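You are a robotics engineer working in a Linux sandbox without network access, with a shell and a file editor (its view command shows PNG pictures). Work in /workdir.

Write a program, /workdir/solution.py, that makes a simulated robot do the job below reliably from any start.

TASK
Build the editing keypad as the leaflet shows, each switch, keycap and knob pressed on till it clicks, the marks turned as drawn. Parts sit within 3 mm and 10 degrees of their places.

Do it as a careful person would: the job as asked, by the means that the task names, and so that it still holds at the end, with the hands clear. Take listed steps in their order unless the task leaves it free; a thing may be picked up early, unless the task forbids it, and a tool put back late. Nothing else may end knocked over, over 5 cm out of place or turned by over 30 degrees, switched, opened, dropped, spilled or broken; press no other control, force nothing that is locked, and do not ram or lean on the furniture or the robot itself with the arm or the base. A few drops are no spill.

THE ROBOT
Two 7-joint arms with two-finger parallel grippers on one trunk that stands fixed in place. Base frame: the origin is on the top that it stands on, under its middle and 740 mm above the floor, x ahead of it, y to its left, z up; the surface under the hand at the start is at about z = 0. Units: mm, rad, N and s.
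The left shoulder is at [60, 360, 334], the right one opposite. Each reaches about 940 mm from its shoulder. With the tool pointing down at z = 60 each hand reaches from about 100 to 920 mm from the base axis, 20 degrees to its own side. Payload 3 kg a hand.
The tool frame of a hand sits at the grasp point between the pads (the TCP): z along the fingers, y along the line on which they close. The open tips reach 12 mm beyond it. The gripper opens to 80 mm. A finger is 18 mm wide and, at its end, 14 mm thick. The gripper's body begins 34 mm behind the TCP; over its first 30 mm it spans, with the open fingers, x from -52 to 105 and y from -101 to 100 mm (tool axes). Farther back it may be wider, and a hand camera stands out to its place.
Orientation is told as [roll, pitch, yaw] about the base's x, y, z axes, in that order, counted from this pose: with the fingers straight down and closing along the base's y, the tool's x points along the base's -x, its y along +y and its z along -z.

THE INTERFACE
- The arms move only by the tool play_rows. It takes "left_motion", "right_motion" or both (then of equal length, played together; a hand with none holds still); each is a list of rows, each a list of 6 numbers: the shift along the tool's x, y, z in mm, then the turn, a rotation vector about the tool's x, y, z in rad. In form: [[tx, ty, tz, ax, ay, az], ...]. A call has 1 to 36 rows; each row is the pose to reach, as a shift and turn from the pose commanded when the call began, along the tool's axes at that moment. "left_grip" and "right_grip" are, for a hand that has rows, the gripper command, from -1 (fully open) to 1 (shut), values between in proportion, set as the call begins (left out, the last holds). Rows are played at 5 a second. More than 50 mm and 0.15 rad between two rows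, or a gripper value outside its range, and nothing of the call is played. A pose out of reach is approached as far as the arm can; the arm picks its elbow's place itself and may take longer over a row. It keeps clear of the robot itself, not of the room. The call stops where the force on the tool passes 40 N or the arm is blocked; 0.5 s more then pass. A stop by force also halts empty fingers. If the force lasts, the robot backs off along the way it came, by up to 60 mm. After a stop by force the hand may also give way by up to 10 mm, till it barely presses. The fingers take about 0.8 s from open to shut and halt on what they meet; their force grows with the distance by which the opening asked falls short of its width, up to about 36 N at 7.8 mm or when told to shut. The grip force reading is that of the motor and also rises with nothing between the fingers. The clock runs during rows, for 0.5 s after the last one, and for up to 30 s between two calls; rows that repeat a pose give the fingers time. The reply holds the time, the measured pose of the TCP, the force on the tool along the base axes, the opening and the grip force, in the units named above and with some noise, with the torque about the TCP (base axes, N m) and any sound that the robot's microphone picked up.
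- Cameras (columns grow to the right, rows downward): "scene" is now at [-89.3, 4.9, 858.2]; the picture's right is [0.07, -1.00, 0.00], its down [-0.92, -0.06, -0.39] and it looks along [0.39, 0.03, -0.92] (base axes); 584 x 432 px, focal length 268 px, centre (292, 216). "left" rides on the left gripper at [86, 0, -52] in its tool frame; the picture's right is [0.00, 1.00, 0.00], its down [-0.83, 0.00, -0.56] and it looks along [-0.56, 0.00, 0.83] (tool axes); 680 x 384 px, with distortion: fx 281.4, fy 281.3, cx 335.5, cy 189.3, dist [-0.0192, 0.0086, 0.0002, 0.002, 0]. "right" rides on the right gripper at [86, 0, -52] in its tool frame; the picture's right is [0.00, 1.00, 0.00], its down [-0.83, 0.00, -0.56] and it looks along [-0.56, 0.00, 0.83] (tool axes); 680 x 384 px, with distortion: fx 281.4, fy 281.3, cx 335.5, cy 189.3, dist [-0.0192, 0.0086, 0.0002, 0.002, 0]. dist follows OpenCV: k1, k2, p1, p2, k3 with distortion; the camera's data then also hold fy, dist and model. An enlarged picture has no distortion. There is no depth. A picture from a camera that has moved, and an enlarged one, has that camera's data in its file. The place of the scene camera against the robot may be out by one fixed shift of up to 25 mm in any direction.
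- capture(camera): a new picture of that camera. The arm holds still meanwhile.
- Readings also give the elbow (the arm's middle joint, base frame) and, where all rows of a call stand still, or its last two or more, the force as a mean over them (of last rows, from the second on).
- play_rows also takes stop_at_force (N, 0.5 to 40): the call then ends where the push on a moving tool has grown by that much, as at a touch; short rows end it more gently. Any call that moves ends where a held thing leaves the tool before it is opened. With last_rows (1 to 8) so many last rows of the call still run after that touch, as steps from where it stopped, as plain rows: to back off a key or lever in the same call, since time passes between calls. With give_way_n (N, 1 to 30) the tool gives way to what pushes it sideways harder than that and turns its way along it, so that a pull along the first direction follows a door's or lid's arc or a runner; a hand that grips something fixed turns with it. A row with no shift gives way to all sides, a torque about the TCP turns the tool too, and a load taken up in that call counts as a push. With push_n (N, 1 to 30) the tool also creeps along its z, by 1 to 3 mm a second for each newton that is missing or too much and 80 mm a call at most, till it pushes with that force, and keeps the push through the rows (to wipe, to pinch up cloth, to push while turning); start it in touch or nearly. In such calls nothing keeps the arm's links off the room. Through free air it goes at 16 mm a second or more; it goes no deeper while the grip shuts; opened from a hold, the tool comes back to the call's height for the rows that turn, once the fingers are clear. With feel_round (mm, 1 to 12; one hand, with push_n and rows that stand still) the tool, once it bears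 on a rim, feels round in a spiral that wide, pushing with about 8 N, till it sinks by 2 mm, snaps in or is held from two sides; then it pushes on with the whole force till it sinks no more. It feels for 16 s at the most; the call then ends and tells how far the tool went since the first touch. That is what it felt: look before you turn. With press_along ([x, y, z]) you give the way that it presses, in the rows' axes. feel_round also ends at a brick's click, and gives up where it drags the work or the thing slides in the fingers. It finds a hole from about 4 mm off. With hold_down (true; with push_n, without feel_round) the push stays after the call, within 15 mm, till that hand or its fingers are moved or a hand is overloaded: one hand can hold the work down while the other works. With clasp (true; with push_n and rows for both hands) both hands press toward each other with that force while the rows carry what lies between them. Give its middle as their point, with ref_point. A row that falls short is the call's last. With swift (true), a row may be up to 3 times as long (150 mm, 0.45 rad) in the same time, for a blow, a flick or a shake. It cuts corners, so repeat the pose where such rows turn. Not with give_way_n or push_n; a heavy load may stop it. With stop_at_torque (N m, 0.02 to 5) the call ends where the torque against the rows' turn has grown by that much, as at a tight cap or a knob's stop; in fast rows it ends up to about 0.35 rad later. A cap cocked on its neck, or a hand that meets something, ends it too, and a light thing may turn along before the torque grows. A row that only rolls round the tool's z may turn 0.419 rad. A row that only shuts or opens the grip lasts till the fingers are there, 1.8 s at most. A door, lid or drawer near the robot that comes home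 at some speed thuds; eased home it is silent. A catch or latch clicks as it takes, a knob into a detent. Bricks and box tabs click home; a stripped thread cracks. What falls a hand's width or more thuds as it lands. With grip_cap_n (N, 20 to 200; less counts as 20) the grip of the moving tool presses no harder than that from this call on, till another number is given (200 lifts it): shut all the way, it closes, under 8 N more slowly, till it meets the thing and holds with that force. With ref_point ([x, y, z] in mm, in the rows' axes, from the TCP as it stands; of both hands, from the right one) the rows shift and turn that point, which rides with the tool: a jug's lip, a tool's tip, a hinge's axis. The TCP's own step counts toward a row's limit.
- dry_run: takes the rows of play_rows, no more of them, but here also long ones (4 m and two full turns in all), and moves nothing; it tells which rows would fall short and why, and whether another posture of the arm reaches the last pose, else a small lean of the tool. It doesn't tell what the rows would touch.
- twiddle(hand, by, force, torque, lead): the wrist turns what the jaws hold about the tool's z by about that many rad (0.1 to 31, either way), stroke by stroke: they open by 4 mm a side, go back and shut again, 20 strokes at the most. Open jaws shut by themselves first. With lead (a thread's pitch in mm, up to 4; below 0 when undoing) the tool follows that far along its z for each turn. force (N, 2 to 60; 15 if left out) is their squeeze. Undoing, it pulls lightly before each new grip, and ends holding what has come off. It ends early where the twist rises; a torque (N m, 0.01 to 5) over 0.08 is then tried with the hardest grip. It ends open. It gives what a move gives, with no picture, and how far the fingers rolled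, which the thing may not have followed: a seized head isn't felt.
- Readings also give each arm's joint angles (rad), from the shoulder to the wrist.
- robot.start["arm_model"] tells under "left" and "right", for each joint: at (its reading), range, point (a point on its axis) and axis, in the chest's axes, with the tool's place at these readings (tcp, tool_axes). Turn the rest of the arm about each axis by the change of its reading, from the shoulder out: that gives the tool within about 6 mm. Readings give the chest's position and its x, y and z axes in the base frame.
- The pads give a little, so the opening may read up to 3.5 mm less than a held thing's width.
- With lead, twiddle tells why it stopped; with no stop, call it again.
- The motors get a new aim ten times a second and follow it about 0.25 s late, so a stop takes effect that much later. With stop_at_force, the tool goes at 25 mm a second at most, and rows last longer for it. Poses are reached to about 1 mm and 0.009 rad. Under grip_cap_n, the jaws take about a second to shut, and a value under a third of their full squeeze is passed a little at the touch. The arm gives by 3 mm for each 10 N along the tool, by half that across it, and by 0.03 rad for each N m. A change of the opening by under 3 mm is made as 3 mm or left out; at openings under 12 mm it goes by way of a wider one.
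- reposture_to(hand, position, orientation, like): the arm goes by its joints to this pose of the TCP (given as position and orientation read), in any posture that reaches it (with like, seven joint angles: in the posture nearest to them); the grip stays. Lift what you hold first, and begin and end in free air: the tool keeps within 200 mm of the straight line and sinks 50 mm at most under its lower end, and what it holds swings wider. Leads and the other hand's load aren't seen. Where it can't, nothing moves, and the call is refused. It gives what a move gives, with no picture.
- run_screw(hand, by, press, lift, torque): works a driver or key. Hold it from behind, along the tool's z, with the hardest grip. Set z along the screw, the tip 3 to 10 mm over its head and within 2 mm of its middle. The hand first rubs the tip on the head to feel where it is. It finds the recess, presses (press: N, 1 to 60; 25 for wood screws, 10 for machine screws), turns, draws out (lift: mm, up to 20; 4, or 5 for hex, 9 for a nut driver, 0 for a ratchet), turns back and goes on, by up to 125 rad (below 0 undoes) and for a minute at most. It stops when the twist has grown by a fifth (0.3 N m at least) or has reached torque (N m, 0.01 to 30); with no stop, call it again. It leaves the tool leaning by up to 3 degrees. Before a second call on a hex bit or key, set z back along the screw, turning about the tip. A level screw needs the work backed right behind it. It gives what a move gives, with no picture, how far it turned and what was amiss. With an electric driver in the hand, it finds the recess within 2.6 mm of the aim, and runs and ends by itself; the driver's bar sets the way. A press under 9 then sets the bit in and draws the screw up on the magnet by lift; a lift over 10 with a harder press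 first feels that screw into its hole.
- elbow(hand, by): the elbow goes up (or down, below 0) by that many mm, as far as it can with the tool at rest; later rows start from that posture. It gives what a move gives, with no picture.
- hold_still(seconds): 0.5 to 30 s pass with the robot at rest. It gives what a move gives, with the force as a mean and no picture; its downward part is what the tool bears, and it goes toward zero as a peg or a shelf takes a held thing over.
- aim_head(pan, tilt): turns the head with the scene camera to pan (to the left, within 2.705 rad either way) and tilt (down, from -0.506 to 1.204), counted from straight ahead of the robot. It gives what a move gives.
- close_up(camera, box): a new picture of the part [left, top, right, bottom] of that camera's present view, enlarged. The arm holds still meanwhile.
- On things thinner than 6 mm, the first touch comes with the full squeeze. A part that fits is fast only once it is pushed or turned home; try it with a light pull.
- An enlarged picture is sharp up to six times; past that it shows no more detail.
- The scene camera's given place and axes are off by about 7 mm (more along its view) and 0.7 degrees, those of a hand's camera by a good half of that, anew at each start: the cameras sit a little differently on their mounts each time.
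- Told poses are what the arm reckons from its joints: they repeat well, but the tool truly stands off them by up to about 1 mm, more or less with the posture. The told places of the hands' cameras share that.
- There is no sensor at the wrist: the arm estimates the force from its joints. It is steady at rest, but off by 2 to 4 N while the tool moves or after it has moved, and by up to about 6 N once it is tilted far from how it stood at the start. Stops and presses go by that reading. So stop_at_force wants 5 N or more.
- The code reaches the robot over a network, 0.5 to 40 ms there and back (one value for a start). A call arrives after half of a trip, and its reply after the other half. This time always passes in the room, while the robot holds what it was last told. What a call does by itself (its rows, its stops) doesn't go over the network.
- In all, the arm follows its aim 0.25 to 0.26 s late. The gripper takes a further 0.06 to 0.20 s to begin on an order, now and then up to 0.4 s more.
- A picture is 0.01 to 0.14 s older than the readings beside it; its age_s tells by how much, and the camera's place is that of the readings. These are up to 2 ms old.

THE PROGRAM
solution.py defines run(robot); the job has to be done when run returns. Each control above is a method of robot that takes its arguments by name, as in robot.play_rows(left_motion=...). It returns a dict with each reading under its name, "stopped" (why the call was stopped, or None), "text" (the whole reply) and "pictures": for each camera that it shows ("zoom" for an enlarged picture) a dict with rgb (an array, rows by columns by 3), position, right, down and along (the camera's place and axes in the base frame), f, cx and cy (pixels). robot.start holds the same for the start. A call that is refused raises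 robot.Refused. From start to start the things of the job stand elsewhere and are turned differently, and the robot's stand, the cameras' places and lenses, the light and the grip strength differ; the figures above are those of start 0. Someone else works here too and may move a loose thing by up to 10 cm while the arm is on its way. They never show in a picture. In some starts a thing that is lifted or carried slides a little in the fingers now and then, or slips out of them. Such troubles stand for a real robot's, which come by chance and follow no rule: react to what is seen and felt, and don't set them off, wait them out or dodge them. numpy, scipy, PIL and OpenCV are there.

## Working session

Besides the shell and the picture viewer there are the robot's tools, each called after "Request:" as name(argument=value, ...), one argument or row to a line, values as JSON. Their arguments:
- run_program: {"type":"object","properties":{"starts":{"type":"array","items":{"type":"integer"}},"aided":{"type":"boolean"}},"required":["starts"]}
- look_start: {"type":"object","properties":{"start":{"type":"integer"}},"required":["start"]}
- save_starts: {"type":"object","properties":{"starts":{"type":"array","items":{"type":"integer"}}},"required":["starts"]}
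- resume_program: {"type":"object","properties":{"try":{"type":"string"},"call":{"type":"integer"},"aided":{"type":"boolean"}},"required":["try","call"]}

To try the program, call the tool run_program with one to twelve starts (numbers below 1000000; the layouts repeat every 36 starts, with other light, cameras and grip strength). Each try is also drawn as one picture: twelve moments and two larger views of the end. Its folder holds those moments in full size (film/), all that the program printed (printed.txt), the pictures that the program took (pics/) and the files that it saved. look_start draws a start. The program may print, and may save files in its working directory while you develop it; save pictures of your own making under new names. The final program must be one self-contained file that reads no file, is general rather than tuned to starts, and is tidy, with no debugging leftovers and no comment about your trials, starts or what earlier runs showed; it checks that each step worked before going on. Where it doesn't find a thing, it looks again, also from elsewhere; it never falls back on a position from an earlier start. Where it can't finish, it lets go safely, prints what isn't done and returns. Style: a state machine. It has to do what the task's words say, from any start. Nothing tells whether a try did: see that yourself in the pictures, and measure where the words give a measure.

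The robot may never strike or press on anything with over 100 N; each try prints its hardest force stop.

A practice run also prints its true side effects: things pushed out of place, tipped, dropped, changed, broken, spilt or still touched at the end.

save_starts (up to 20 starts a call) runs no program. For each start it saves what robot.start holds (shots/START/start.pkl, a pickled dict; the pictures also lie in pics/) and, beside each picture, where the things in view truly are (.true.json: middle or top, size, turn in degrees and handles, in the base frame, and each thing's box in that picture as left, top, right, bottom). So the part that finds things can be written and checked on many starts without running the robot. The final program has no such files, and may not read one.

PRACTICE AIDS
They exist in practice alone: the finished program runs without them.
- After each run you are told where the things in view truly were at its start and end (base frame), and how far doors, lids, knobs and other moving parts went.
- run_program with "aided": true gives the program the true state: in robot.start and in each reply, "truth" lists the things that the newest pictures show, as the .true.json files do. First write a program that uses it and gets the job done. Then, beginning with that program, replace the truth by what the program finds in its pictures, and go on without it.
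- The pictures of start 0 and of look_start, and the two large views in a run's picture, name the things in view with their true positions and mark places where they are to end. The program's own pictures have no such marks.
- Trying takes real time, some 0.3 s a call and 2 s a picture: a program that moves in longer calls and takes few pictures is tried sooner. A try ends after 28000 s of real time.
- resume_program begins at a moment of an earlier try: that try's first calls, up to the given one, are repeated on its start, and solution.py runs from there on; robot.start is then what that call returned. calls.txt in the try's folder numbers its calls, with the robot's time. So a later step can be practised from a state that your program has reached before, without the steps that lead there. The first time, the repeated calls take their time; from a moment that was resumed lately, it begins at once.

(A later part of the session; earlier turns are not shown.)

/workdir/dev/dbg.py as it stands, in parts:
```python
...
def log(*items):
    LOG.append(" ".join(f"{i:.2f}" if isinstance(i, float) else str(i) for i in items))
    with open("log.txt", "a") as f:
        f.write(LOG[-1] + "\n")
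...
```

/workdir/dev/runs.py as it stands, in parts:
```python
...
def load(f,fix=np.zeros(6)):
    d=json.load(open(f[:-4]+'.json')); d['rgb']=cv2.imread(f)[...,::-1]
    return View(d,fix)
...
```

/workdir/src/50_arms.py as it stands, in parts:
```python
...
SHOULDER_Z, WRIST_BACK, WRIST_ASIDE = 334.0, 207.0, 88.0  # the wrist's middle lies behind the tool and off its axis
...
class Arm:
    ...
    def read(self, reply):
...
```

```bash
cd /workdir && python - <<'E'
import pickle,glob,numpy as np
np.set_printoptions(precision=3,suppress=True,linewidth=200)
f=sorted(glob.glob('shots/*/start.pkl'))[0]
s=pickle.load(open(f,'rb'))
print(f)
for side in ('left','right'):
    m=s['arm_model'][side]
    for k,v in m.items(): print(side,k,np.array(v).tolist())
E
cat dev/dbg.py; cat dev/x_drop.py
```

```text
shots/0/start.pkl
left at [0.12409, 0.18169, 0.07837, 2.06699, -0.01815, 0.89361, 0.21345]
left range [[-2.86234, 2.86234], [-1.72788, 1.72788], [-2.86234, 2.86234], [0.10472, 3.03687], [-2.86234, 2.86234], [-0.57596, 3.12414], [-3.64774, 2.07694]]
left point [[60.0, 360.0, 0.0], [60.0, 360.0, 0.0], [116.6, 352.9, 310.8], [196.1, 336.5, 296.0], [539.5, 263.9, 119.7], [539.5, 263.9, 119.7], [625.5, 245.4, 12.7]]
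left axis [[0.0, 0.0, -1.0], [0.1238, 0.9923, 0.0], [-0.1792, 0.0224, -0.9836], [0.1998, 0.9797, -0.0141], [-0.7618, 0.1644, 0.6266], [0.211, 0.9775, 0.0], [-0.0001, 0.0, 1.0]]
left slides [False, False, False, False, False, False, False]
left tcp [625.5, 245.4, -87.3]
left tool_axes [[-1.0, -0.0008, -0.0001], [-0.0008, 1.0, 0.0], [0.0001, 0.0, -1.0]]
right at [0.08901, 0.00855, 0.08535, 2.28341, -0.00105, 0.84945, 0.17436]
right range [[-2.86234, 2.86234], [-1.72788, 1.72788], [-2.86234, 2.86234], [0.10472, 3.03687], [-2.86234, 2.86234], [-0.57596, 3.12414], [-3.64774, 2.07694]]
right point [[60.0, -360.0, 0.0], [60.0, -360.0, 0.0], [62.7, -359.8, 316.0], [144.0, -345.5, 315.3], [481.6, -285.9, 123.7], [481.6, -285.9, 123.7], [568.3, -270.5, 16.7]]
right axis [[0.0, 0.0, 1.0], [-0.0888, 0.996, 0.0], [0.0086, 0.0008, 1.0], [-0.1734, 0.9848, 0.0007], [0.7395, 0.1307, -0.6603], [-0.174, 0.9847, 0.0], [0.0001, 0.0, -1.0]]
right slides [False, False, False, False, False, False, False]
right tcp [568.3, -270.5, -83.3]
right tool_axes [[-1.0, -0.0005, -0.0001], [-0.0005, 1.0, 0.0], [0.0001, 0.0, -1.0]]


np.set_printoptions(precision=2, suppress=True, linewidth=200)
LOG = []


def log(*items):
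    LOG.append(" ".join(f"{i:.2f}" if isinstance(i, float) else str(i) for i in items))
    with open("log.txt", "a") as f:
        f.write(LOG[-1] + "\n")
TIME_CAP = 2400
TIME_CAP = 2300


class Clumsy(Builder):
    def carry(self):
        arm, job = self.arm, self.job
        chance = {"switch": 0.22, "keycap": 0.25, "knob": 0.6}[job.part.kind.group]
        if job.slot and not job.tries and self.rng.random() < chance and self.quota[job.part.kind.group] > 0:
            self.quota[job.part.kind.group] -= 1
            arm.rise(hover(arm.at)[2])
            way = self.planner.way(job.goal)
            if way:
                trace = arm.trace(way, 10, 0.06)
                near = [k for k, at in enumerate(trace) if np.linalg.norm((at - job.goal)[:2]) < 70]
                k = self.rng.choice(near) if self.rng.random() < 0.65 else self.rng.integers(len(trace))
                k = max(0, k - 2)
                if k: arm.move(*trace[:k:3], trace[k])
                arm.move(*trace[k:k + 5], opening=job.grip.opening + 6, step=15)
                log("    FORCED", arm.pose.p)
                arm.grip(0)
                return self.mishap
        return super().carry()


def run(robot):
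    builder = Clumsy(robot)
    builder.rng = np.random.default_rng(int(robot.start["pictures"]["scene"]["rgb"].sum()))
    builder.quota = {"switch": 2, "keycap": 3, "knob": 2}
    builder.run()
```

```bash
cd /workdir && cat dev/build.sh; cat > dev/x_flip.py <<'E'


def run(robot):
    class S: pass
    import pickle
    st = robot.start
    print({k: v for k, v in st.items() if k not in ("pictures", "text")})
    side = "left"
    shoulder = np.array([60.0, 360.0])
    def like_of(at):
        bearing = np.arctan2(*(at[:2] - shoulder)[::-1])
        reach, rise = np.linalg.norm(at[:2] - shoulder) - WRIST_ASIDE, at[2] + WRIST_BACK - SHOULDER_Z
        span = min(np.hypot(reach, rise), 715)
        lift = np.arctan2(reach, rise) - np.arccos(np.clip((span ** 2 - 47600) / (653 * span), -1, 1)) - 0.255
        bend = np.pi + 0.467 - np.arccos(np.clip((260900 - span ** 2) / 256600, -1, 1))
        return [-bearing, lift, 0, min(bend, 3), 0, np.pi - lift - bend, (at[3] - bearing)]
    def attempt(at, like=True):
        at = np.array(at, float)
        kw = dict(like=list(map(float, like_of(at)))) if like is True else ({} if like is None else dict(like=like))
        try:
            r = robot.reposture_to(hand=side, position=at[:3].tolist(), orientation=[0.0, float(at[4]), float(at[3])], **kw)
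            print("OK", at, like, r["left_joint angles"], r["left_position"], r["time"], r["stopped"], r["left_width"])
            return r
        except robot.Refused as e:
            print("no", at, like, e)
    tries = [((330, 0, 200, 0, 0), True), ((414, 73, 143, 0.46, -0.5), True), ((414, 73, 143, 0.46, 0), True), ((414, 73, 200, 0.46, 0), True),
             ((414, 73, 143, -0.6, 0), True), ((330, 0, 120, 0, 0), True), ((330, 0, 120, -1, 0), True), ((330, 0, 200, -1.7, 0), True), ((330, 0, 300, 0, 0), True),
             ((330, 150, 200, 0, 0), True), ((330, 150, 120, -1.5, 0), True), ((330, 560, 240, 0.6, 0), True),
             ((330, 0, 200, 0, 0), None)]
    for at, like in tries:
        if attempt(at, like):
            break
    attempt((330, 0, 200, 0, 0))
E
dev/build.sh dev/x_flip.py
```

```text
#!/bin/bash
# dev build keeps the #DBG lines; "final" drops them
cd /workdir
if [ "$1" = final ]; then cat src/*.py | grep -v '#DBG' > solution.py
else cat src/*.py dev/dbg.py $1 > solution.py; fi
python -m pyflakes solution.py 2>/dev/null; python -c "import solution"
```

Request:
resume_program(
  try="039_start260",
  call=441,
)

```text
start 260: the program ran to its end; ended at 433 s after 2 calls; force stops 0; side effects: none; picture: runs/040_start260/film.png
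truly, at the start (base frame, mm): keypad case middle [187.0, -74.0, 19.0], turned -23.0 degrees; green keycap middle [356.0, -36.0, 5.0], turned -171.0 degrees; key switch middle [448.0, 197.0, 8.0], turned -68.0 degrees; orange keycap middle [470.0, -5.0, 5.0], turned 172.0 degrees; knurled knob middle [59.0, -219.0, 9.0], turned -28.0 degrees; leaflet middle [599.0, 61.0, 133.0], turned -92.0 degrees
truly, at the end (base frame, mm): keypad case middle [218.0, -88.0, 19.0], turned -23.0 degrees; key switch middle [229.0, -70.0, 27.0], turned -113.0 degrees; orange keycap middle [470.0, -5.0, 5.0], turned 172.0 degrees; knurled knob middle [318.0, 102.0, 9.0], turned 60.0 degrees; knurled knob middle [59.0, -219.0, 9.0], turned -28.0 degrees; leaflet middle [599.0, 61.0, 133.0], turned -92.0 degrees
], 'left_elbow': [116.0, 136.9, 566.9], 'left hand out of reach, approached as far as the arm can': 'row 2 (row 2: joint 5, 6 at its end (1 is at the shoulder); short by 12.0 mm and 0.017 rad)', 'right_position': [330.2, -559.8, 239.6], 'right_orientation': [-0.002, 0.0, -0.602], 'right_contact_force': [1.6, -1.7, -1.2], 'right_torque': [0.03, 0.36, -0.04], 'right_width': 80.1, 'right_gripper_force': 0.0, 'right_joint angles': [-0.623, -0.531, -0.014, 2.854, -0.01, 0.819, -0.024], 'right_elbow': [-13.1, -308.9, 648.0], "left joints allow a turn about the tool's z of": [2.269, -3.491], 'chest position': [-0.1, 0.1, 334.0], 'chest axes': [[1.0, 0.0, 0.0], [0.0, 1.0, 0.0], [0.0, 0.0, 1.0]], 'head pan, tilt': [-0.002, 1.201], 'arm_model': {'left': {'at': [0.55781, 0.14521, 0.09826, 1.99735, -0.01553, 0.99938, 0.66375], 'range': [[-2.86234, 2.86234], [-1.72788, 1.72788], [-2.86234, 2.86234], [0.10472, 3.03687], [-2.86234, 2.86234], [-0.57596, 3.12414], [-3.64774, 2.07694]],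 'point': [[60.0, 360.0, 0.0], [60.0, 360.0, 0.0], [98.8, 335.8, 312.7], [163.4, 285.9, 300.8], [453.8, 60.4, 162.7], [453.8, 60.4, 162.7], [523.1, 6.1, 55.7]], 'axis': [[0.0, 0.0, -1.0], [0.5293, 0.8484, 0.0], [-0.1227, 0.0766, -0.9895], [0.6091, 0.793, -0.0142], [-0.6626, 0.5186, 0.5404], [0.6158, 0.7879, -0.0011], [0.0004, 0.0012, 1.0]], 'slides': [False, False, False, False, False, False, False], 'tcp': [523.1, 6.0, -44.3], 'tool_axes': [[-1.0, -0.0003, 0.0004], [-0.0003, 1.0, -0.0012], [-0.0004, -0.0012, -1.0]]}, 'right': {'at': [0.03037, -0.47717, 0.02025, 2.60909, 0.011, 1.00967, 0.04276], 'range': [[-2.86234, 2.86234], [-1.72788, 1.72788], [-2.86234, 2.86234], [0.10472, 3.03687], [-2.86234, 2.86234], [-0.57596, 3.12414], [-3.64774, 2.07694]], 'point': [[60.0, -360.0, 0.0], [60.0, -360.0, 0.0], [-85.0, -364.4, 280.7], [-11.9, -360.5, 318.6], [356.8, -343.9, 184.1], [356.8, -343.9, 184.1], [444.7, -340.2, 77.1]], 'axis': [[0.0, 0.0, 1.0], [-0.0303, 0.9995, 0.0], [-0.459, -0.0139, 0.8883], [-0.0483, 0.9988, -0.0093], [0.8459, 0.036, -0.5322], [-0.0424, 0.9991, 0.0], [0.0, 0.0, -1.0]], 'slides': [False, False, False, False, False, False, False], 'tcp': [444.7, -340.2, -22.9], 'tool_axes': [[-1.0, 0.0002, 0.0], [0.0002, 1.0, 0.0], [0.0, 0.0, -1.0]]}}}
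OK [330.   0. 200.   0.   0.] True [0.955, -0.077, -0.028, 2.543, -0.002, 0.677, 0.929] [330.0, 0.2, 200.1] 432.3 None 0.0
OK [330.   0. 200.   0.   0.] True [0.956, -0.077, -0.03, 2.543, 0.0, 0.677, 0.927] [330.1, 0.0, 200.1] 433.1 None 0.0
```

```bash
cd /workdir && head -c 900 runs/040_start260/printed.txt; echo; tail -5 runs/040_start260/calls.txt; grep -c "reposture refused" runs/03[5-9]*/log.txt | grep -v ':0'; grep -h "reposture refused" runs/0[23]*/log.txt | cut -c1-140 | awk '{print}' | sort | uniq -c | sort -rn | head -20
```

```text
{'stopped': None, 'time': 427.7, 'left_position': [414.4, 72.1, 143.8], 'left_orientation': [-0.007, -0.498, 0.461], 'left_contact_force': [-0.9, -1.0, 2.2], 'left_torque': [0.14, -0.11, -0.01], 'left_width': 0.0, 'left_gripper_force': 25.9, 'left_joint angles': [1.555, 0.565, -0.686, 2.046, 2.873, -0.572, -1.496], 'left_elbow': [116.0, 136.9, 566.9], 'left hand out of reach, approached as far as the arm can': 'row 2 (row 2: joint 5, 6 at its end (1 is at the shoulder); short by 12.0 mm and 0.017 rad)', 'right_position': [330.2, -559.8, 239.6], 'right_orientation': [-0.002, 0.0, -0.602], 'right_contact_force': [1.6, -1.7, -1.2], 'right_torque': [0.03, 0.36, -0.04], 'right_width': 80.1, 'right_gripper_force': 0.0, 'right_joint angles': [-0.623, -0.531, -0.014, 2.854, -0.01, 0.819, -0.024], 'right_elbow': [-13.1, -308.9, 648.0], "left joints allow a turn about the tool's z of": [2.269, -3.
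439 426.6 s dry_run
440 426.6 s dry_run
441 427.7 s play_rows
442 432.3 s reposture_to
443 433.1 s reposture_to
runs/036_start157/log.txt:3
runs/036_start160/log.txt:1
runs/036_start190/log.txt:1
runs/036_start197/log.txt:2
runs/037_start225/log.txt:2
runs/038_start267/log.txt:1
runs/038_start269/log.txt:3
runs/039_start256/log.txt:1
runs/039_start260/log.txt:22
runs/039_start264/log.txt:4
runs/039_start268/log.txt:2
     24    reposture refused
      2    reposture refused [-1.53  0.1   2.46  2.54 -0.11  0.68  1.  ] it found no way there; nothing moved
      2    reposture refused [-1.48  0.1   2.4   2.54 -0.1   0.68  0.99] it found no way there; nothing moved
      2    reposture refused [-0.59 -0.34  1.8   2.44  2.85 -0.57 -1.45] it found no way there; nothing moved
      2    reposture refused [ 1.58  0.11 -0.41  2.36  2.38 -0.35 -1.85] it found no way there; nothing moved
      1    reposture refused [-1.47  0.11  2.39  2.54 -0.12  0.68  1.02] it found no way there; nothing moved
      1    reposture refused [-1.14  0.6   2.31  2.88 -0.62  0.8  -1.95] it found no way there; nothing moved
      1    reposture refused [-1.12  0.67  2.21  2.87 -0.72  0.86 -2.04] it found no way there; nothing moved
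      1    reposture refused [-0.92  0.29  1.82  2.53 -0.43  0.73  1.25] it found no way there; nothing moved
      1    reposture refused [-0.82  0.42  1.72  2.51 -0.59  0.8  -3.01] it found no way there; nothing moved
      1    reposture refused [-0.74  0.68  1.67  2.48 -0.88  0.96  1.55] it found no way there; nothing moved
      1    reposture refused [-0.59 -0.36  1.81  2.43  2.85 -0.57 -1.46] it found no way there; nothing moved
      1    reposture refused [-0.59 -0.36  1.8   2.43  2.85 -0.57 -1.46] it found no way there; nothing moved
      1    reposture refused [ 2.74  0.31 -1.79  2.52  0.46  0.74  0.6 ] it found no way there; nothing moved
      1    reposture refused [ 2.62  0.73 -1.68  2.49  0.92  0.99  0.28] it found no way there; nothing moved
      1    reposture refused [ 2.58  0.85 -1.67  2.46  1.    1.08  0.22] it found no way there; nothing moved
      1    reposture refused [ 2.58  0.8  -1.67  2.47  0.97  1.04  0.24] it found no way there; nothing moved
      1    reposture refused [ 1.76  0.46 -0.82  2.14  2.85 -0.57 -1.56] it found no way there; nothing moved
      1    reposture refused [ 1.75  0.46 -0.82  2.14  2.86 -0.57 -1.57] it found no way there; nothing moved
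      1    reposture refused [ 1.73  0.47 -0.81  2.12  2.85 -0.57 -1.57] it found no way there; nothing moved
```

View /workdir/runs/040_start260/film.png

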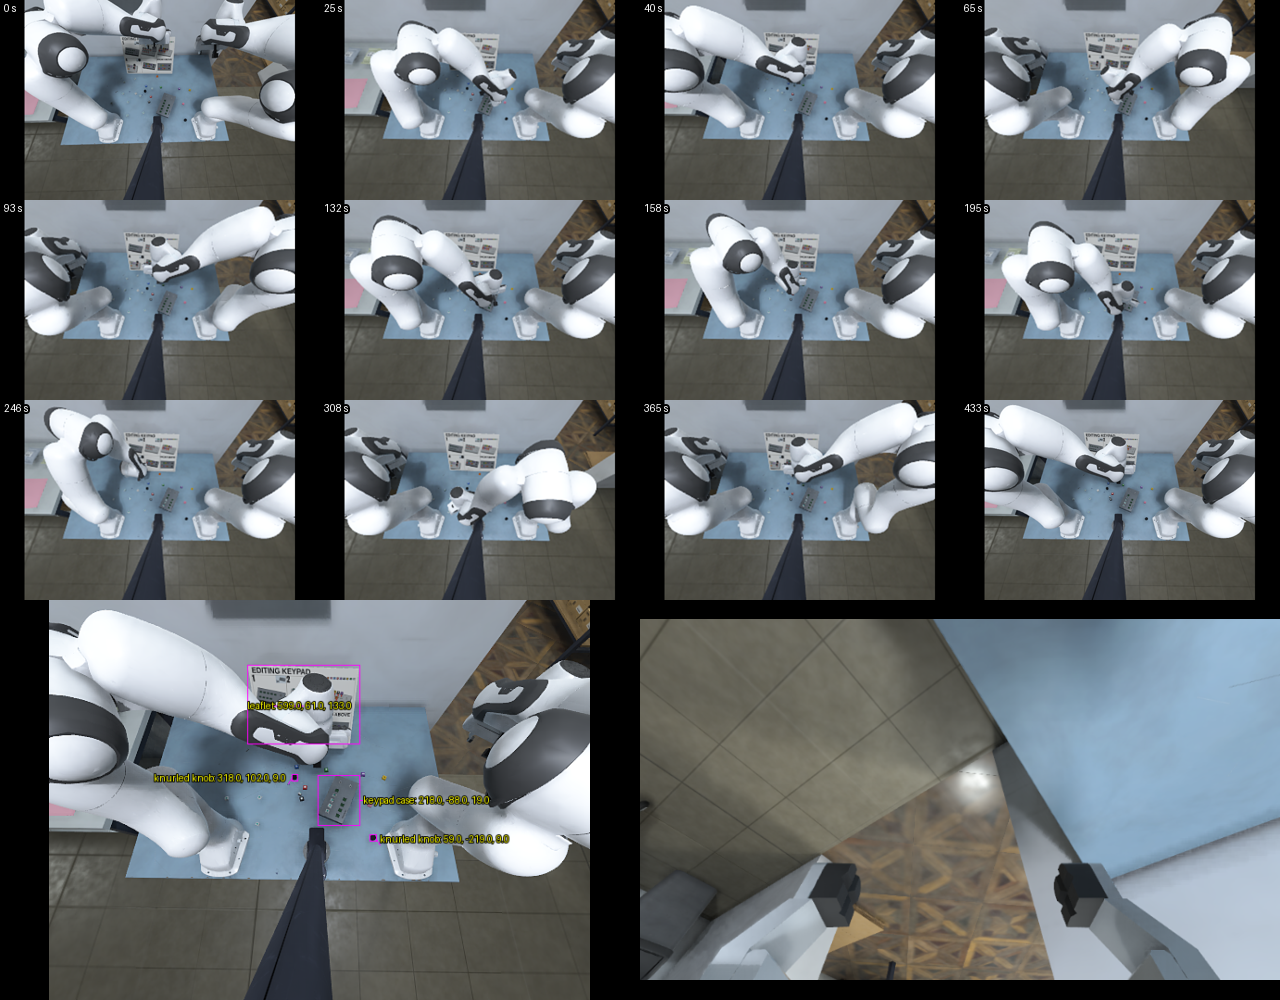

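```bash
cd /workdir && grep -n "reposture refused" runs/039_start264/log.txt runs/039_start268/log.txt runs/038_start269/log.txt runs/039_start256/log.txt | cut -c1-160; python - <<'E'
import re
for run in ('039_start264','039_start268'):
    L=open(f'/workdir/runs/{run}/log.txt').read().splitlines()
    idx=[i for i,l in enumerate(L) if 'reposture refused' in l]
    i=idx[0]
    j=i
    while not L[j].startswith('  JOB'): j-=1
    print('=====',run)
    n=0
    for l in L[j-6:idx[1]+25]:
        if l.strip().startswith('x '):
            n+=1
            if n%6!=1: continue
        print(l[:190])
E
```

```text
runs/039_start264/log.txt:147:   reposture refused [-0.59 -0.34  1.8   2.44  2.85 -0.57 -1.45] it found no way there; nothing moved
runs/039_start264/log.txt:180:   reposture refused [-0.59 -0.34  1.8   2.44  2.85 -0.57 -1.45] it found no way there; nothing moved
runs/039_start264/log.txt:236:   reposture refused [-0.59 -0.36  1.8   2.43  2.85 -0.57 -1.46] it found no way there; nothing moved
runs/039_start264/log.txt:272:   reposture refused [-0.59 -0.36  1.81  2.43  2.85 -0.57 -1.46] it found no way there; nothing moved
runs/039_start268/log.txt:938:   reposture refused [ 1.58  0.11 -0.41  2.36  2.38 -0.35 -1.85] it found no way there; nothing moved
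runs/039_start268/log.txt:961:   reposture refused [ 1.58  0.11 -0.41  2.36  2.38 -0.35 -1.85] it found no way there; nothing moved
runs/038_start269/log.txt:706:   reposture refused [ 2.58  0.8  -1.67  2.47  0.97  1.04  0.24] it found no way there; nothing moved
runs/038_start269/log.txt:782:   reposture refused [-1.53  0.1   2.46  2.54 -0.11  0.68  1.  ] it found no way there; nothing moved
runs/038_start269/log.txt:794:   reposture refused [-1.53  0.1   2.46  2.54 -0.11  0.68  1.  ] it found no way there; nothing moved
runs/039_start256/log.txt:109:   reposture refused [ 2.58  0.85 -1.67  2.46  1.    1.08  0.22] it found no way there; nothing moved
===== 039_start264
      x left [294.6   40.8   93.    -3.65   0.15] 6 row 7, 8, 9, 10, 11 (row 7: joint 7 at its end (1 is at the shoulder); short by 2.0 mm and 1.571 rad; another posture of the arm reaches t
      odd 0.43767583
      examined [294.6  90.8   8. ] [294.6  90.8   5. ] [('yellow keycap', array([293.67,  90.52,   5.19]), np.float64(-0.0), 179, np.float64(0.9))]
choose 180.80
  JOB left yellow keycap [295.78  91.01  16.44   0.21  -0.5 ] -> None [246.01  39.27  15.51  -1.93   0.85] 1
approach 187.90
take 192.10
    creep [-0.08 -0.51  0.46] [ 0.08  0.06 -0.06]
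    gripped 0.86 17.30
carry 197.70
      x left [330.   0. 200.   0.   0.] 6 row 7, 8 (row 7: joint 3, 5, 6 at its end (1 is at the shoulder); short by 77.0 mm and 0.279 rad; another posture of the arm reaches the last pose)
      x left [259.44  97.09 200.     0.21   0.  ] 1 row 1, 2 (row 1: joint 3, 5, 6 at its end (1 is at the shoulder); short by 44.0 mm and 0.192 rad; another posture of the arm reaches the l
   reposture refused [-0.59 -0.34  1.8   2.44  2.85 -0.57 -1.45] it found no way there; nothing moved
      x left [246.01  39.27  15.51  -1.93   0.85] 6 row 1, 2, 3, 4, 5, 6, 7, 8 (row 1: joint 3, 5, 6 at its end (1 is at the shoulder); short by 18.0 mm and 0.192 rad; another posture of the
mishap 202.10
    MISHAP 17.30 [269.1  85.3 199.3]
      x left [ 368.52 -195.73   15.51    2.78    0.85] 1 row 2, 3, 4, 5, 6, 7 (row 2: joint 3, 5 at its end (1 is at the shoulder); short by 45.0 mm and 0.593 rad; no clear posture reaches t
      x left [ 408.52 -235.73   15.51    2.78    0.85] 6 row 2, 3, 4, 5, 6, 8, 9, 10, 11, 12 (row 2: joint 3, 5 at its end (1 is at the shoulder); short by 48.0 mm and 0.576 rad; another pos
carry 203.50
      x left [330.     0.   200.     0.21  -0.5 ] 1 row 1, 2 (row 1: joint 5, 6 at its end (1 is at the shoulder); short by 94.0 mm and 0.017 rad; another posture of the arm reaches the last
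      x left [259.44  97.09 200.     0.21   0.  ] 3 row 1, 2, 3, 4 (row 1: joint 5, 6 at its end (1 is at the shoulder); short by 94.0 mm and 0.017 rad; another posture of the arm reaches th
   reposture refused [-0.59 -0.34  1.8   2.44  2.85 -0.57 -1.45] it found no way there; nothing moved
set_down 207.30
    creep [-0.07 -0.84  1.46] [ 0.09  0.34 -0.16]
    set down [290.5   88.78   5.1 ] [('blue keycap', array([270.83, 114.73,   0.  ]))]
choose 216.10
search 216.10
      x left [330.   0. 200.   0.   0.] 6 row 7, 8 (row 7: joint 3, 5, 6 at its end (1 is at the shoulder); short by 77.0 mm and 0.279 rad; another posture of the arm reaches the last pose)
      x left [257.46  95.6  200.     0.21   0.  ] 1 row 1, 2 (row 1: joint 3, 5, 6 at its end (1 is at the shoulder); short by 44.0 mm and 0.192 rad; another posture of the arm reaches the l
    case [139.4  194.69  -0.07] -110.62 [ 0.22 -0.24  0.07]
    suspects []
    suspects [(np.float32(0.39), 290, 90, 8), (np.float32(0.07), 166, 90, 8), (np.float32(0.05), 282, 66, 8), (np.float32(0.04), 266, 98, 8), (np.float32(0.04), 310, 74, 8), (np.float32(0.03
      odd 0.38493675
      odd 0.3792239
===== 039_start268
      x left [251.3  -59.2  119.    -3.84   0.15] 6 row 7, 8, 9, 10, 11 (row 7: joint 7 at its end (1 is at the shoulder); short by 1.0 mm and 1.588 rad; another posture of the arm reaches t
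      odd 0.3845476
      examined [276.3  -9.2  34. ] [276.3  -9.2  34. ] [('yellow keycap', array([277.23, -14.05,  30.56]), np.float64(25.3), 179, np.float64(0.73)), ('yellow keycap', array([277.24, -14.06, 
choose 2157.50
  JOB left yellow keycap [279.12 -15.33  41.83  -0.58  -0.5 ] -> None [351.08 138.55  15.51   4.81   0.85] 1
approach 2157.50
take 2163.60
    creep [ 0.68 -0.07  0.07] [ 0.04 -0.17  0.08]
    gripped -0.03 17.30
carry 2168.20
      x left [330.   0. 200.   0.   0.] 6 row 6, 7 (row 6: joint 5, 6 at its end (1 is at the shoulder); short by 46.0 mm and 0.262 rad; another posture of the arm reaches the last pose)
   reposture refused [ 1.58  0.11 -0.41  2.36  2.38 -0.35 -1.85] it found no way there; nothing moved
mishap 2171.10
    MISHAP 17.30 [330.4  -0.3 199.2]
      x left [351.08 138.47  15.51   4.81   0.85] 1 row 1, 2, 3, 4 (row 1: joint 5, 6 at its end (1 is at the shoulder); short by 11.0 mm and 0.157 rad; another posture of the arm reaches th
      x left [381.08 188.47  15.51   4.81   0.85] 3 row 2, 3, 4, 5, 6, 7 (row 2: joint 5, 6 at its end (1 is at the shoulder); short by 1.0 mm and 0.262 rad; another posture of the arm reach
carry 2172.50
      x left [330.   0. 200.   0.   0.] 6 row 1, 2, 3, 4, 5, 6, 7 (row 1: joint 5, 6 at its end (1 is at the shoulder); short by 15.0 mm and 0.052 rad; another posture of the arm reaches the
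   reposture refused [ 1.58  0.11 -0.41  2.36  2.38 -0.35 -1.85] it found no way there; nothing moved
set_down 2176.40
    creep [ 1.03 -0.76 -0.33] [ 0.04 -0.17  0.08]
    set down [275.07 -12.73  30.76] []
choose 2182.30
search 2182.30
    case [242.28   4.77   0.84] 5.58 [ 0.07  0.05 -0.09]
    suspects [(1.0, 275, -12, 30)]
      odd 0.35918123
      odd 0.37525085
      x left [275.07 -12.73 115.76  -2.95   0.15] 1 row 5, 6 (row 5: joint 7 at its end (1 is at the shoulder); short by 0.0 mm and 1.379 rad; another posture of the arm reaches the last pos
      x left [250.07 -62.73 115.76  -3.85   0.15] 3 row 7, 8, 9, 10 (row 7: joint 7 at its end (1 is at the shoulder); short by 0.0 mm and 0.977 rad; another posture of the arm reaches the l
      odd 0.35762104
```

```bash
cd /workdir && python - <<'E'
import re,glob,numpy as np
rows=[]
for f in sorted(glob.glob('runs/03[4-9]_*/log.txt')):
    L=open(f).read().splitlines()
    t=0
    for i,l in enumerate(L):
        m=re.match(r'^[a-z_]+ ([\d.]+)$',l)
        if m: t=float(m.group(1))
        if 'examined' in l:
            s=re.sub(r'np\.float\d+\(([^)]*)\)',r'\1',l)
            c=re.findall(r"\('([a-z ]+)', array\(\[([^\]]*)\]\), ([-\d.]+), (\d+), ([\d.]+)\)",s)
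            if not c: continue
            b=max(c,key=lambda x:float(x[4]))
            odds=[float(x.split()[1]) for x in L[max(0,i-60):i] if x.strip().startswith('odd ')][-3:]
            rows.append((float(b[4]),f.split('/')[1],t,b[0],[round(float(v)) for v in b[1].split(',')],b[2],b[3],np.round(odds,2).tolist()))
print(np.histogram([r[0] for r in rows],np.arange(0,1.05,0.05)))
for r in sorted(rows):
    if 0.5<=r[0]<0.72: print(r)
E
```

```text
(array([ 6,  9, 14, 17, 28, 65, 68, 41, 51, 37, 20, 13,  7, 15,  2, 17, 42,
       46, 69, 20]), array([0.  , 0.05, 0.1 , 0.15, 0.2 , 0.25, 0.3 , 0.35, 0.4 , 0.45, 0.5 ,
       0.55, 0.6 , 0.65, 0.7 , 0.75, 0.8 , 0.85, 0.9 , 0.95, 1.  ]))
(0.5, '034_start155', 838.9, 'blue keycap', [96, -12, 5], '-1.2', '6', [0.16, 0.15, 0.08])
(0.5, '034_start155', 1474.5, 'blue keycap', [99, -13, 2], '-9.9', '66', [0.25, 0.15, 0.09])
(0.5, '039_start259', 889.0, 'switch', [329, 87, 11], '1.1', '119', [0.11, 0.26, 0.24])
(0.51, '037_start219', 864.2, 'yellow keycap', [282, 125, 28], '17.0', '54', [0.09, 0.07, 0.1])
(0.51, '037_start227', 1640.2, 'knob', [-71, -20, 22], '9.7', '79', [0.08, 0.27, 0.33])
(0.51, '037_start227', 1640.2, 'knob', [40, -436, 36], '22.2', '63', [0.19, 0.34, 0.36])
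(0.51, '037_start227', 1640.2, 'knob', [322, -31, 4], '-6.7', '89', [0.33, 0.36, 0.41])
(0.51, '038_start259', 460.2, 'switch', [281, 227, 6], '-1.4', '137', [0.06, 0.05, 0.06])
(0.52, '034_start155', 838.9, 'blue keycap', [131, -158, 4], '-6.4', '92', [0.13, 0.04, 0.03])
(0.52, '036_start156', 1323.4, 'orange keycap', [-77, -7, 5], '-4.2', '107', [0.1, 0.22, 0.19])
(0.52, '036_start156', 2180.3, 'orange keycap', [244, 204, 5], '-1.1', '5', [0.1, 0.17, 0.13])
(0.53, '034_start155', 1474.5, 'blue keycap', [248, -265, 5], '-6.7', '99', [0.08, 0.14, 0.11])
(0.53, '034_start162', 863.2, 'switch', [17, -5, 24], '12.3', '61', [0.35, 0.07, 0.04])
(0.53, '036_start156', 1323.4, 'orange keycap', [47, 437, 10], '-2.3', '93', [0.2, 0.32, 0.38])
(0.53, '037_start227', 1640.2, 'knob', [322, -30, 7], '-4.3', '93', [0.34, 0.3, 0.41])
(0.53, '039_start264', 577.9, 'switch', [-60, 1, 5], '-6.4', '55', [0.05, 0.13, 0.23])
(0.53, '039_start268', 325.5, 'switch', [-14, -432, 8], '-0.3', '156', [0.17, 0.22, 0.25])
(0.54, '034_start155', 1474.5, 'blue keycap', [-14, -430, 7], '-5.0', '54', [0.24, 0.23, 0.24])
(0.54, '036_start156', 2180.3, 'orange keycap', [180, 159, 32], '21.0', '80', [0.06, 0.21, 0.06])
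(0.54, '039_start259', 1077.7, 'switch', [330, 91, 7], '-4.3', '58', [0.27, 0.12, 0.21])
(0.55, '034_start155', 1474.5, 'blue keycap', [240, -165, 4], '-8.0', '90', [0.11, 0.1, 0.14])
(0.55, '034_start160', 862.9, 'yellow keycap', [-34, -43, 20], '8.4', '90', [0.08, 0.26, 0.24])
(0.55, '036_start156', 1323.4, 'orange keycap', [33, 427, 38], '29.1', '97', [0.3, 0.33, 0.2])
(0.55, '037_start225', 534.2, 'switch', [-52, 3, 10], '2.6', '126', [0.4, 0.22, 0.17])
(0.55, '037_start227', 1640.2, 'knob', [323, -30, 6], '-5.5', '88', [0.31, 0.31, 0.41])
(0.56, '034_start155', 1474.5, 'blue keycap', [30, 4, 30], '18.6', '34', [0.33, 0.24, 0.09])
(0.56, '034_start160', 862.9, 'yellow keycap', [-14, -429, 6], '-6.0', '57', [0.17, 0.21, 0.26])
(0.57, '037_start227', 1098.4, 'knob', [322, -31, 7], '-4.9', '20', [0.34, 0.31, 0.41])
(0.58, '037_start227', 1640.2, 'knob', [322, -28, 3], '-10.5', '43', [0.32, 0.35, 0.38])
(0.58, '039_start268', 325.5, 'switch', [-48, -13, 9], '0.8', '132', [0.09, 0.24, 0.17])
(0.59, '037_start230', 751.5, 'pink keycap', [431, 92, 26], '17.3', '16', [0.12, 0.22, 0.15])
(0.59, '039_start268', 2068.9, 'white keycap', [223, -44, 34], '25.4', '106', [0.22, 0.1, 0.2])
(0.6, '034_start162', 863.2, 'switch', [-60, 3, 19], '10.7', '131', [0.12, 0.2, 0.14])
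(0.61, '034_start155', 610.9, 'switch', [189, -130, 27], '18.3', '89', [0.17, 0.21, 0.19])
(0.61, '036_start156', 1323.4, 'orange keycap', [244, 205, 2], '-8.3', '32', [0.13, 0.17, 0.16])
(0.62, '037_start227', 1098.4, 'knob', [322, -28, 3], '-8.1', '88', [0.32, 0.35, 0.37])
(0.62, '039_start268', 210.2, 'switch', [246, 67, 9], '0.5', '100', [0.25, 0.17, 0.25])
(0.64, '036_start156', 1323.4, 'orange keycap', [179, 160, 32], '21.4', '86', [0.05, 0.21, 0.06])
(0.64, '037_start225', 534.2, 'switch', [401, 268, 6], '-1.8', '101', [0.31, 0.21, 0.33])
(0.64, '039_start259', 1077.7, 'switch', [-61, -3, 16], '5.3', '58', [0.18, 0.08, 0.14])
(0.65, '037_start230', 751.5, 'pink keycap', [-16, -431, 11], '-2.8', '63', [0.18, 0.2, 0.22])
(0.66, '039_start268', 325.5, 'switch', [358, 163, 8], '0.1', '100', [0.23, 0.29, 0.26])
(0.66, '039_start268', 912.1, 'switch', [282, 98, 8], '0.2', '100', [0.2, 0.29, 0.23])
(0.67, '037_start220', 503.3, 'switch', [380, 71, 11], '1.9', '49', [0.25, 0.37, 0.16])
(0.67, '039_start268', 877.9, 'switch', [358, 163, 8], '0.4', '100', [0.24, 0.29, 0.26])
(0.67, '039_start268', 912.1, 'switch', [281, 98, 9], '0.6', '101', [0.26, 0.29, 0.29])
(0.67, '039_start268', 2182.3, 'yellow keycap', [275, -13, 31], '25.3', '176', [0.36, 0.38, 0.36])
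(0.68, '034_start155', 1474.5, 'blue keycap', [13, 3, 35], '24.4', '133', [0.22, 0.05, 0.04])
(0.68, '037_start225', 1114.0, 'switch', [400, 268, 6], '-1.3', '101', [0.31, 0.23, 0.34])
(0.68, '037_start227', 1640.2, 'knob', [24, 22, 38], '25.3', '119', [0.1, 0.16, 0.19])
(0.68, '039_start268', 1604.2, 'switch', [281, 98, 8], '0.3', '101', [0.26, 0.26, 0.31])
(0.69, '039_start264', 577.9, 'switch', [376, -194, 9], '0.0', '47', [0.36, 0.39, 0.4])
(0.69, '039_start264', 1461.8, 'switch', [267, 236, 6], '-1.8', '100', [0.32, 0.38, 0.34])
(0.69, '039_start264', 1536.7, 'switch', [279, 52, 8], '-0.3', '77', [0.27, 0.21, 0.33])
(0.7, '036_start156', 2180.3, 'orange keycap', [180, 135, 29], '17.4', '76', [0.06, 0.2, 0.03])
```

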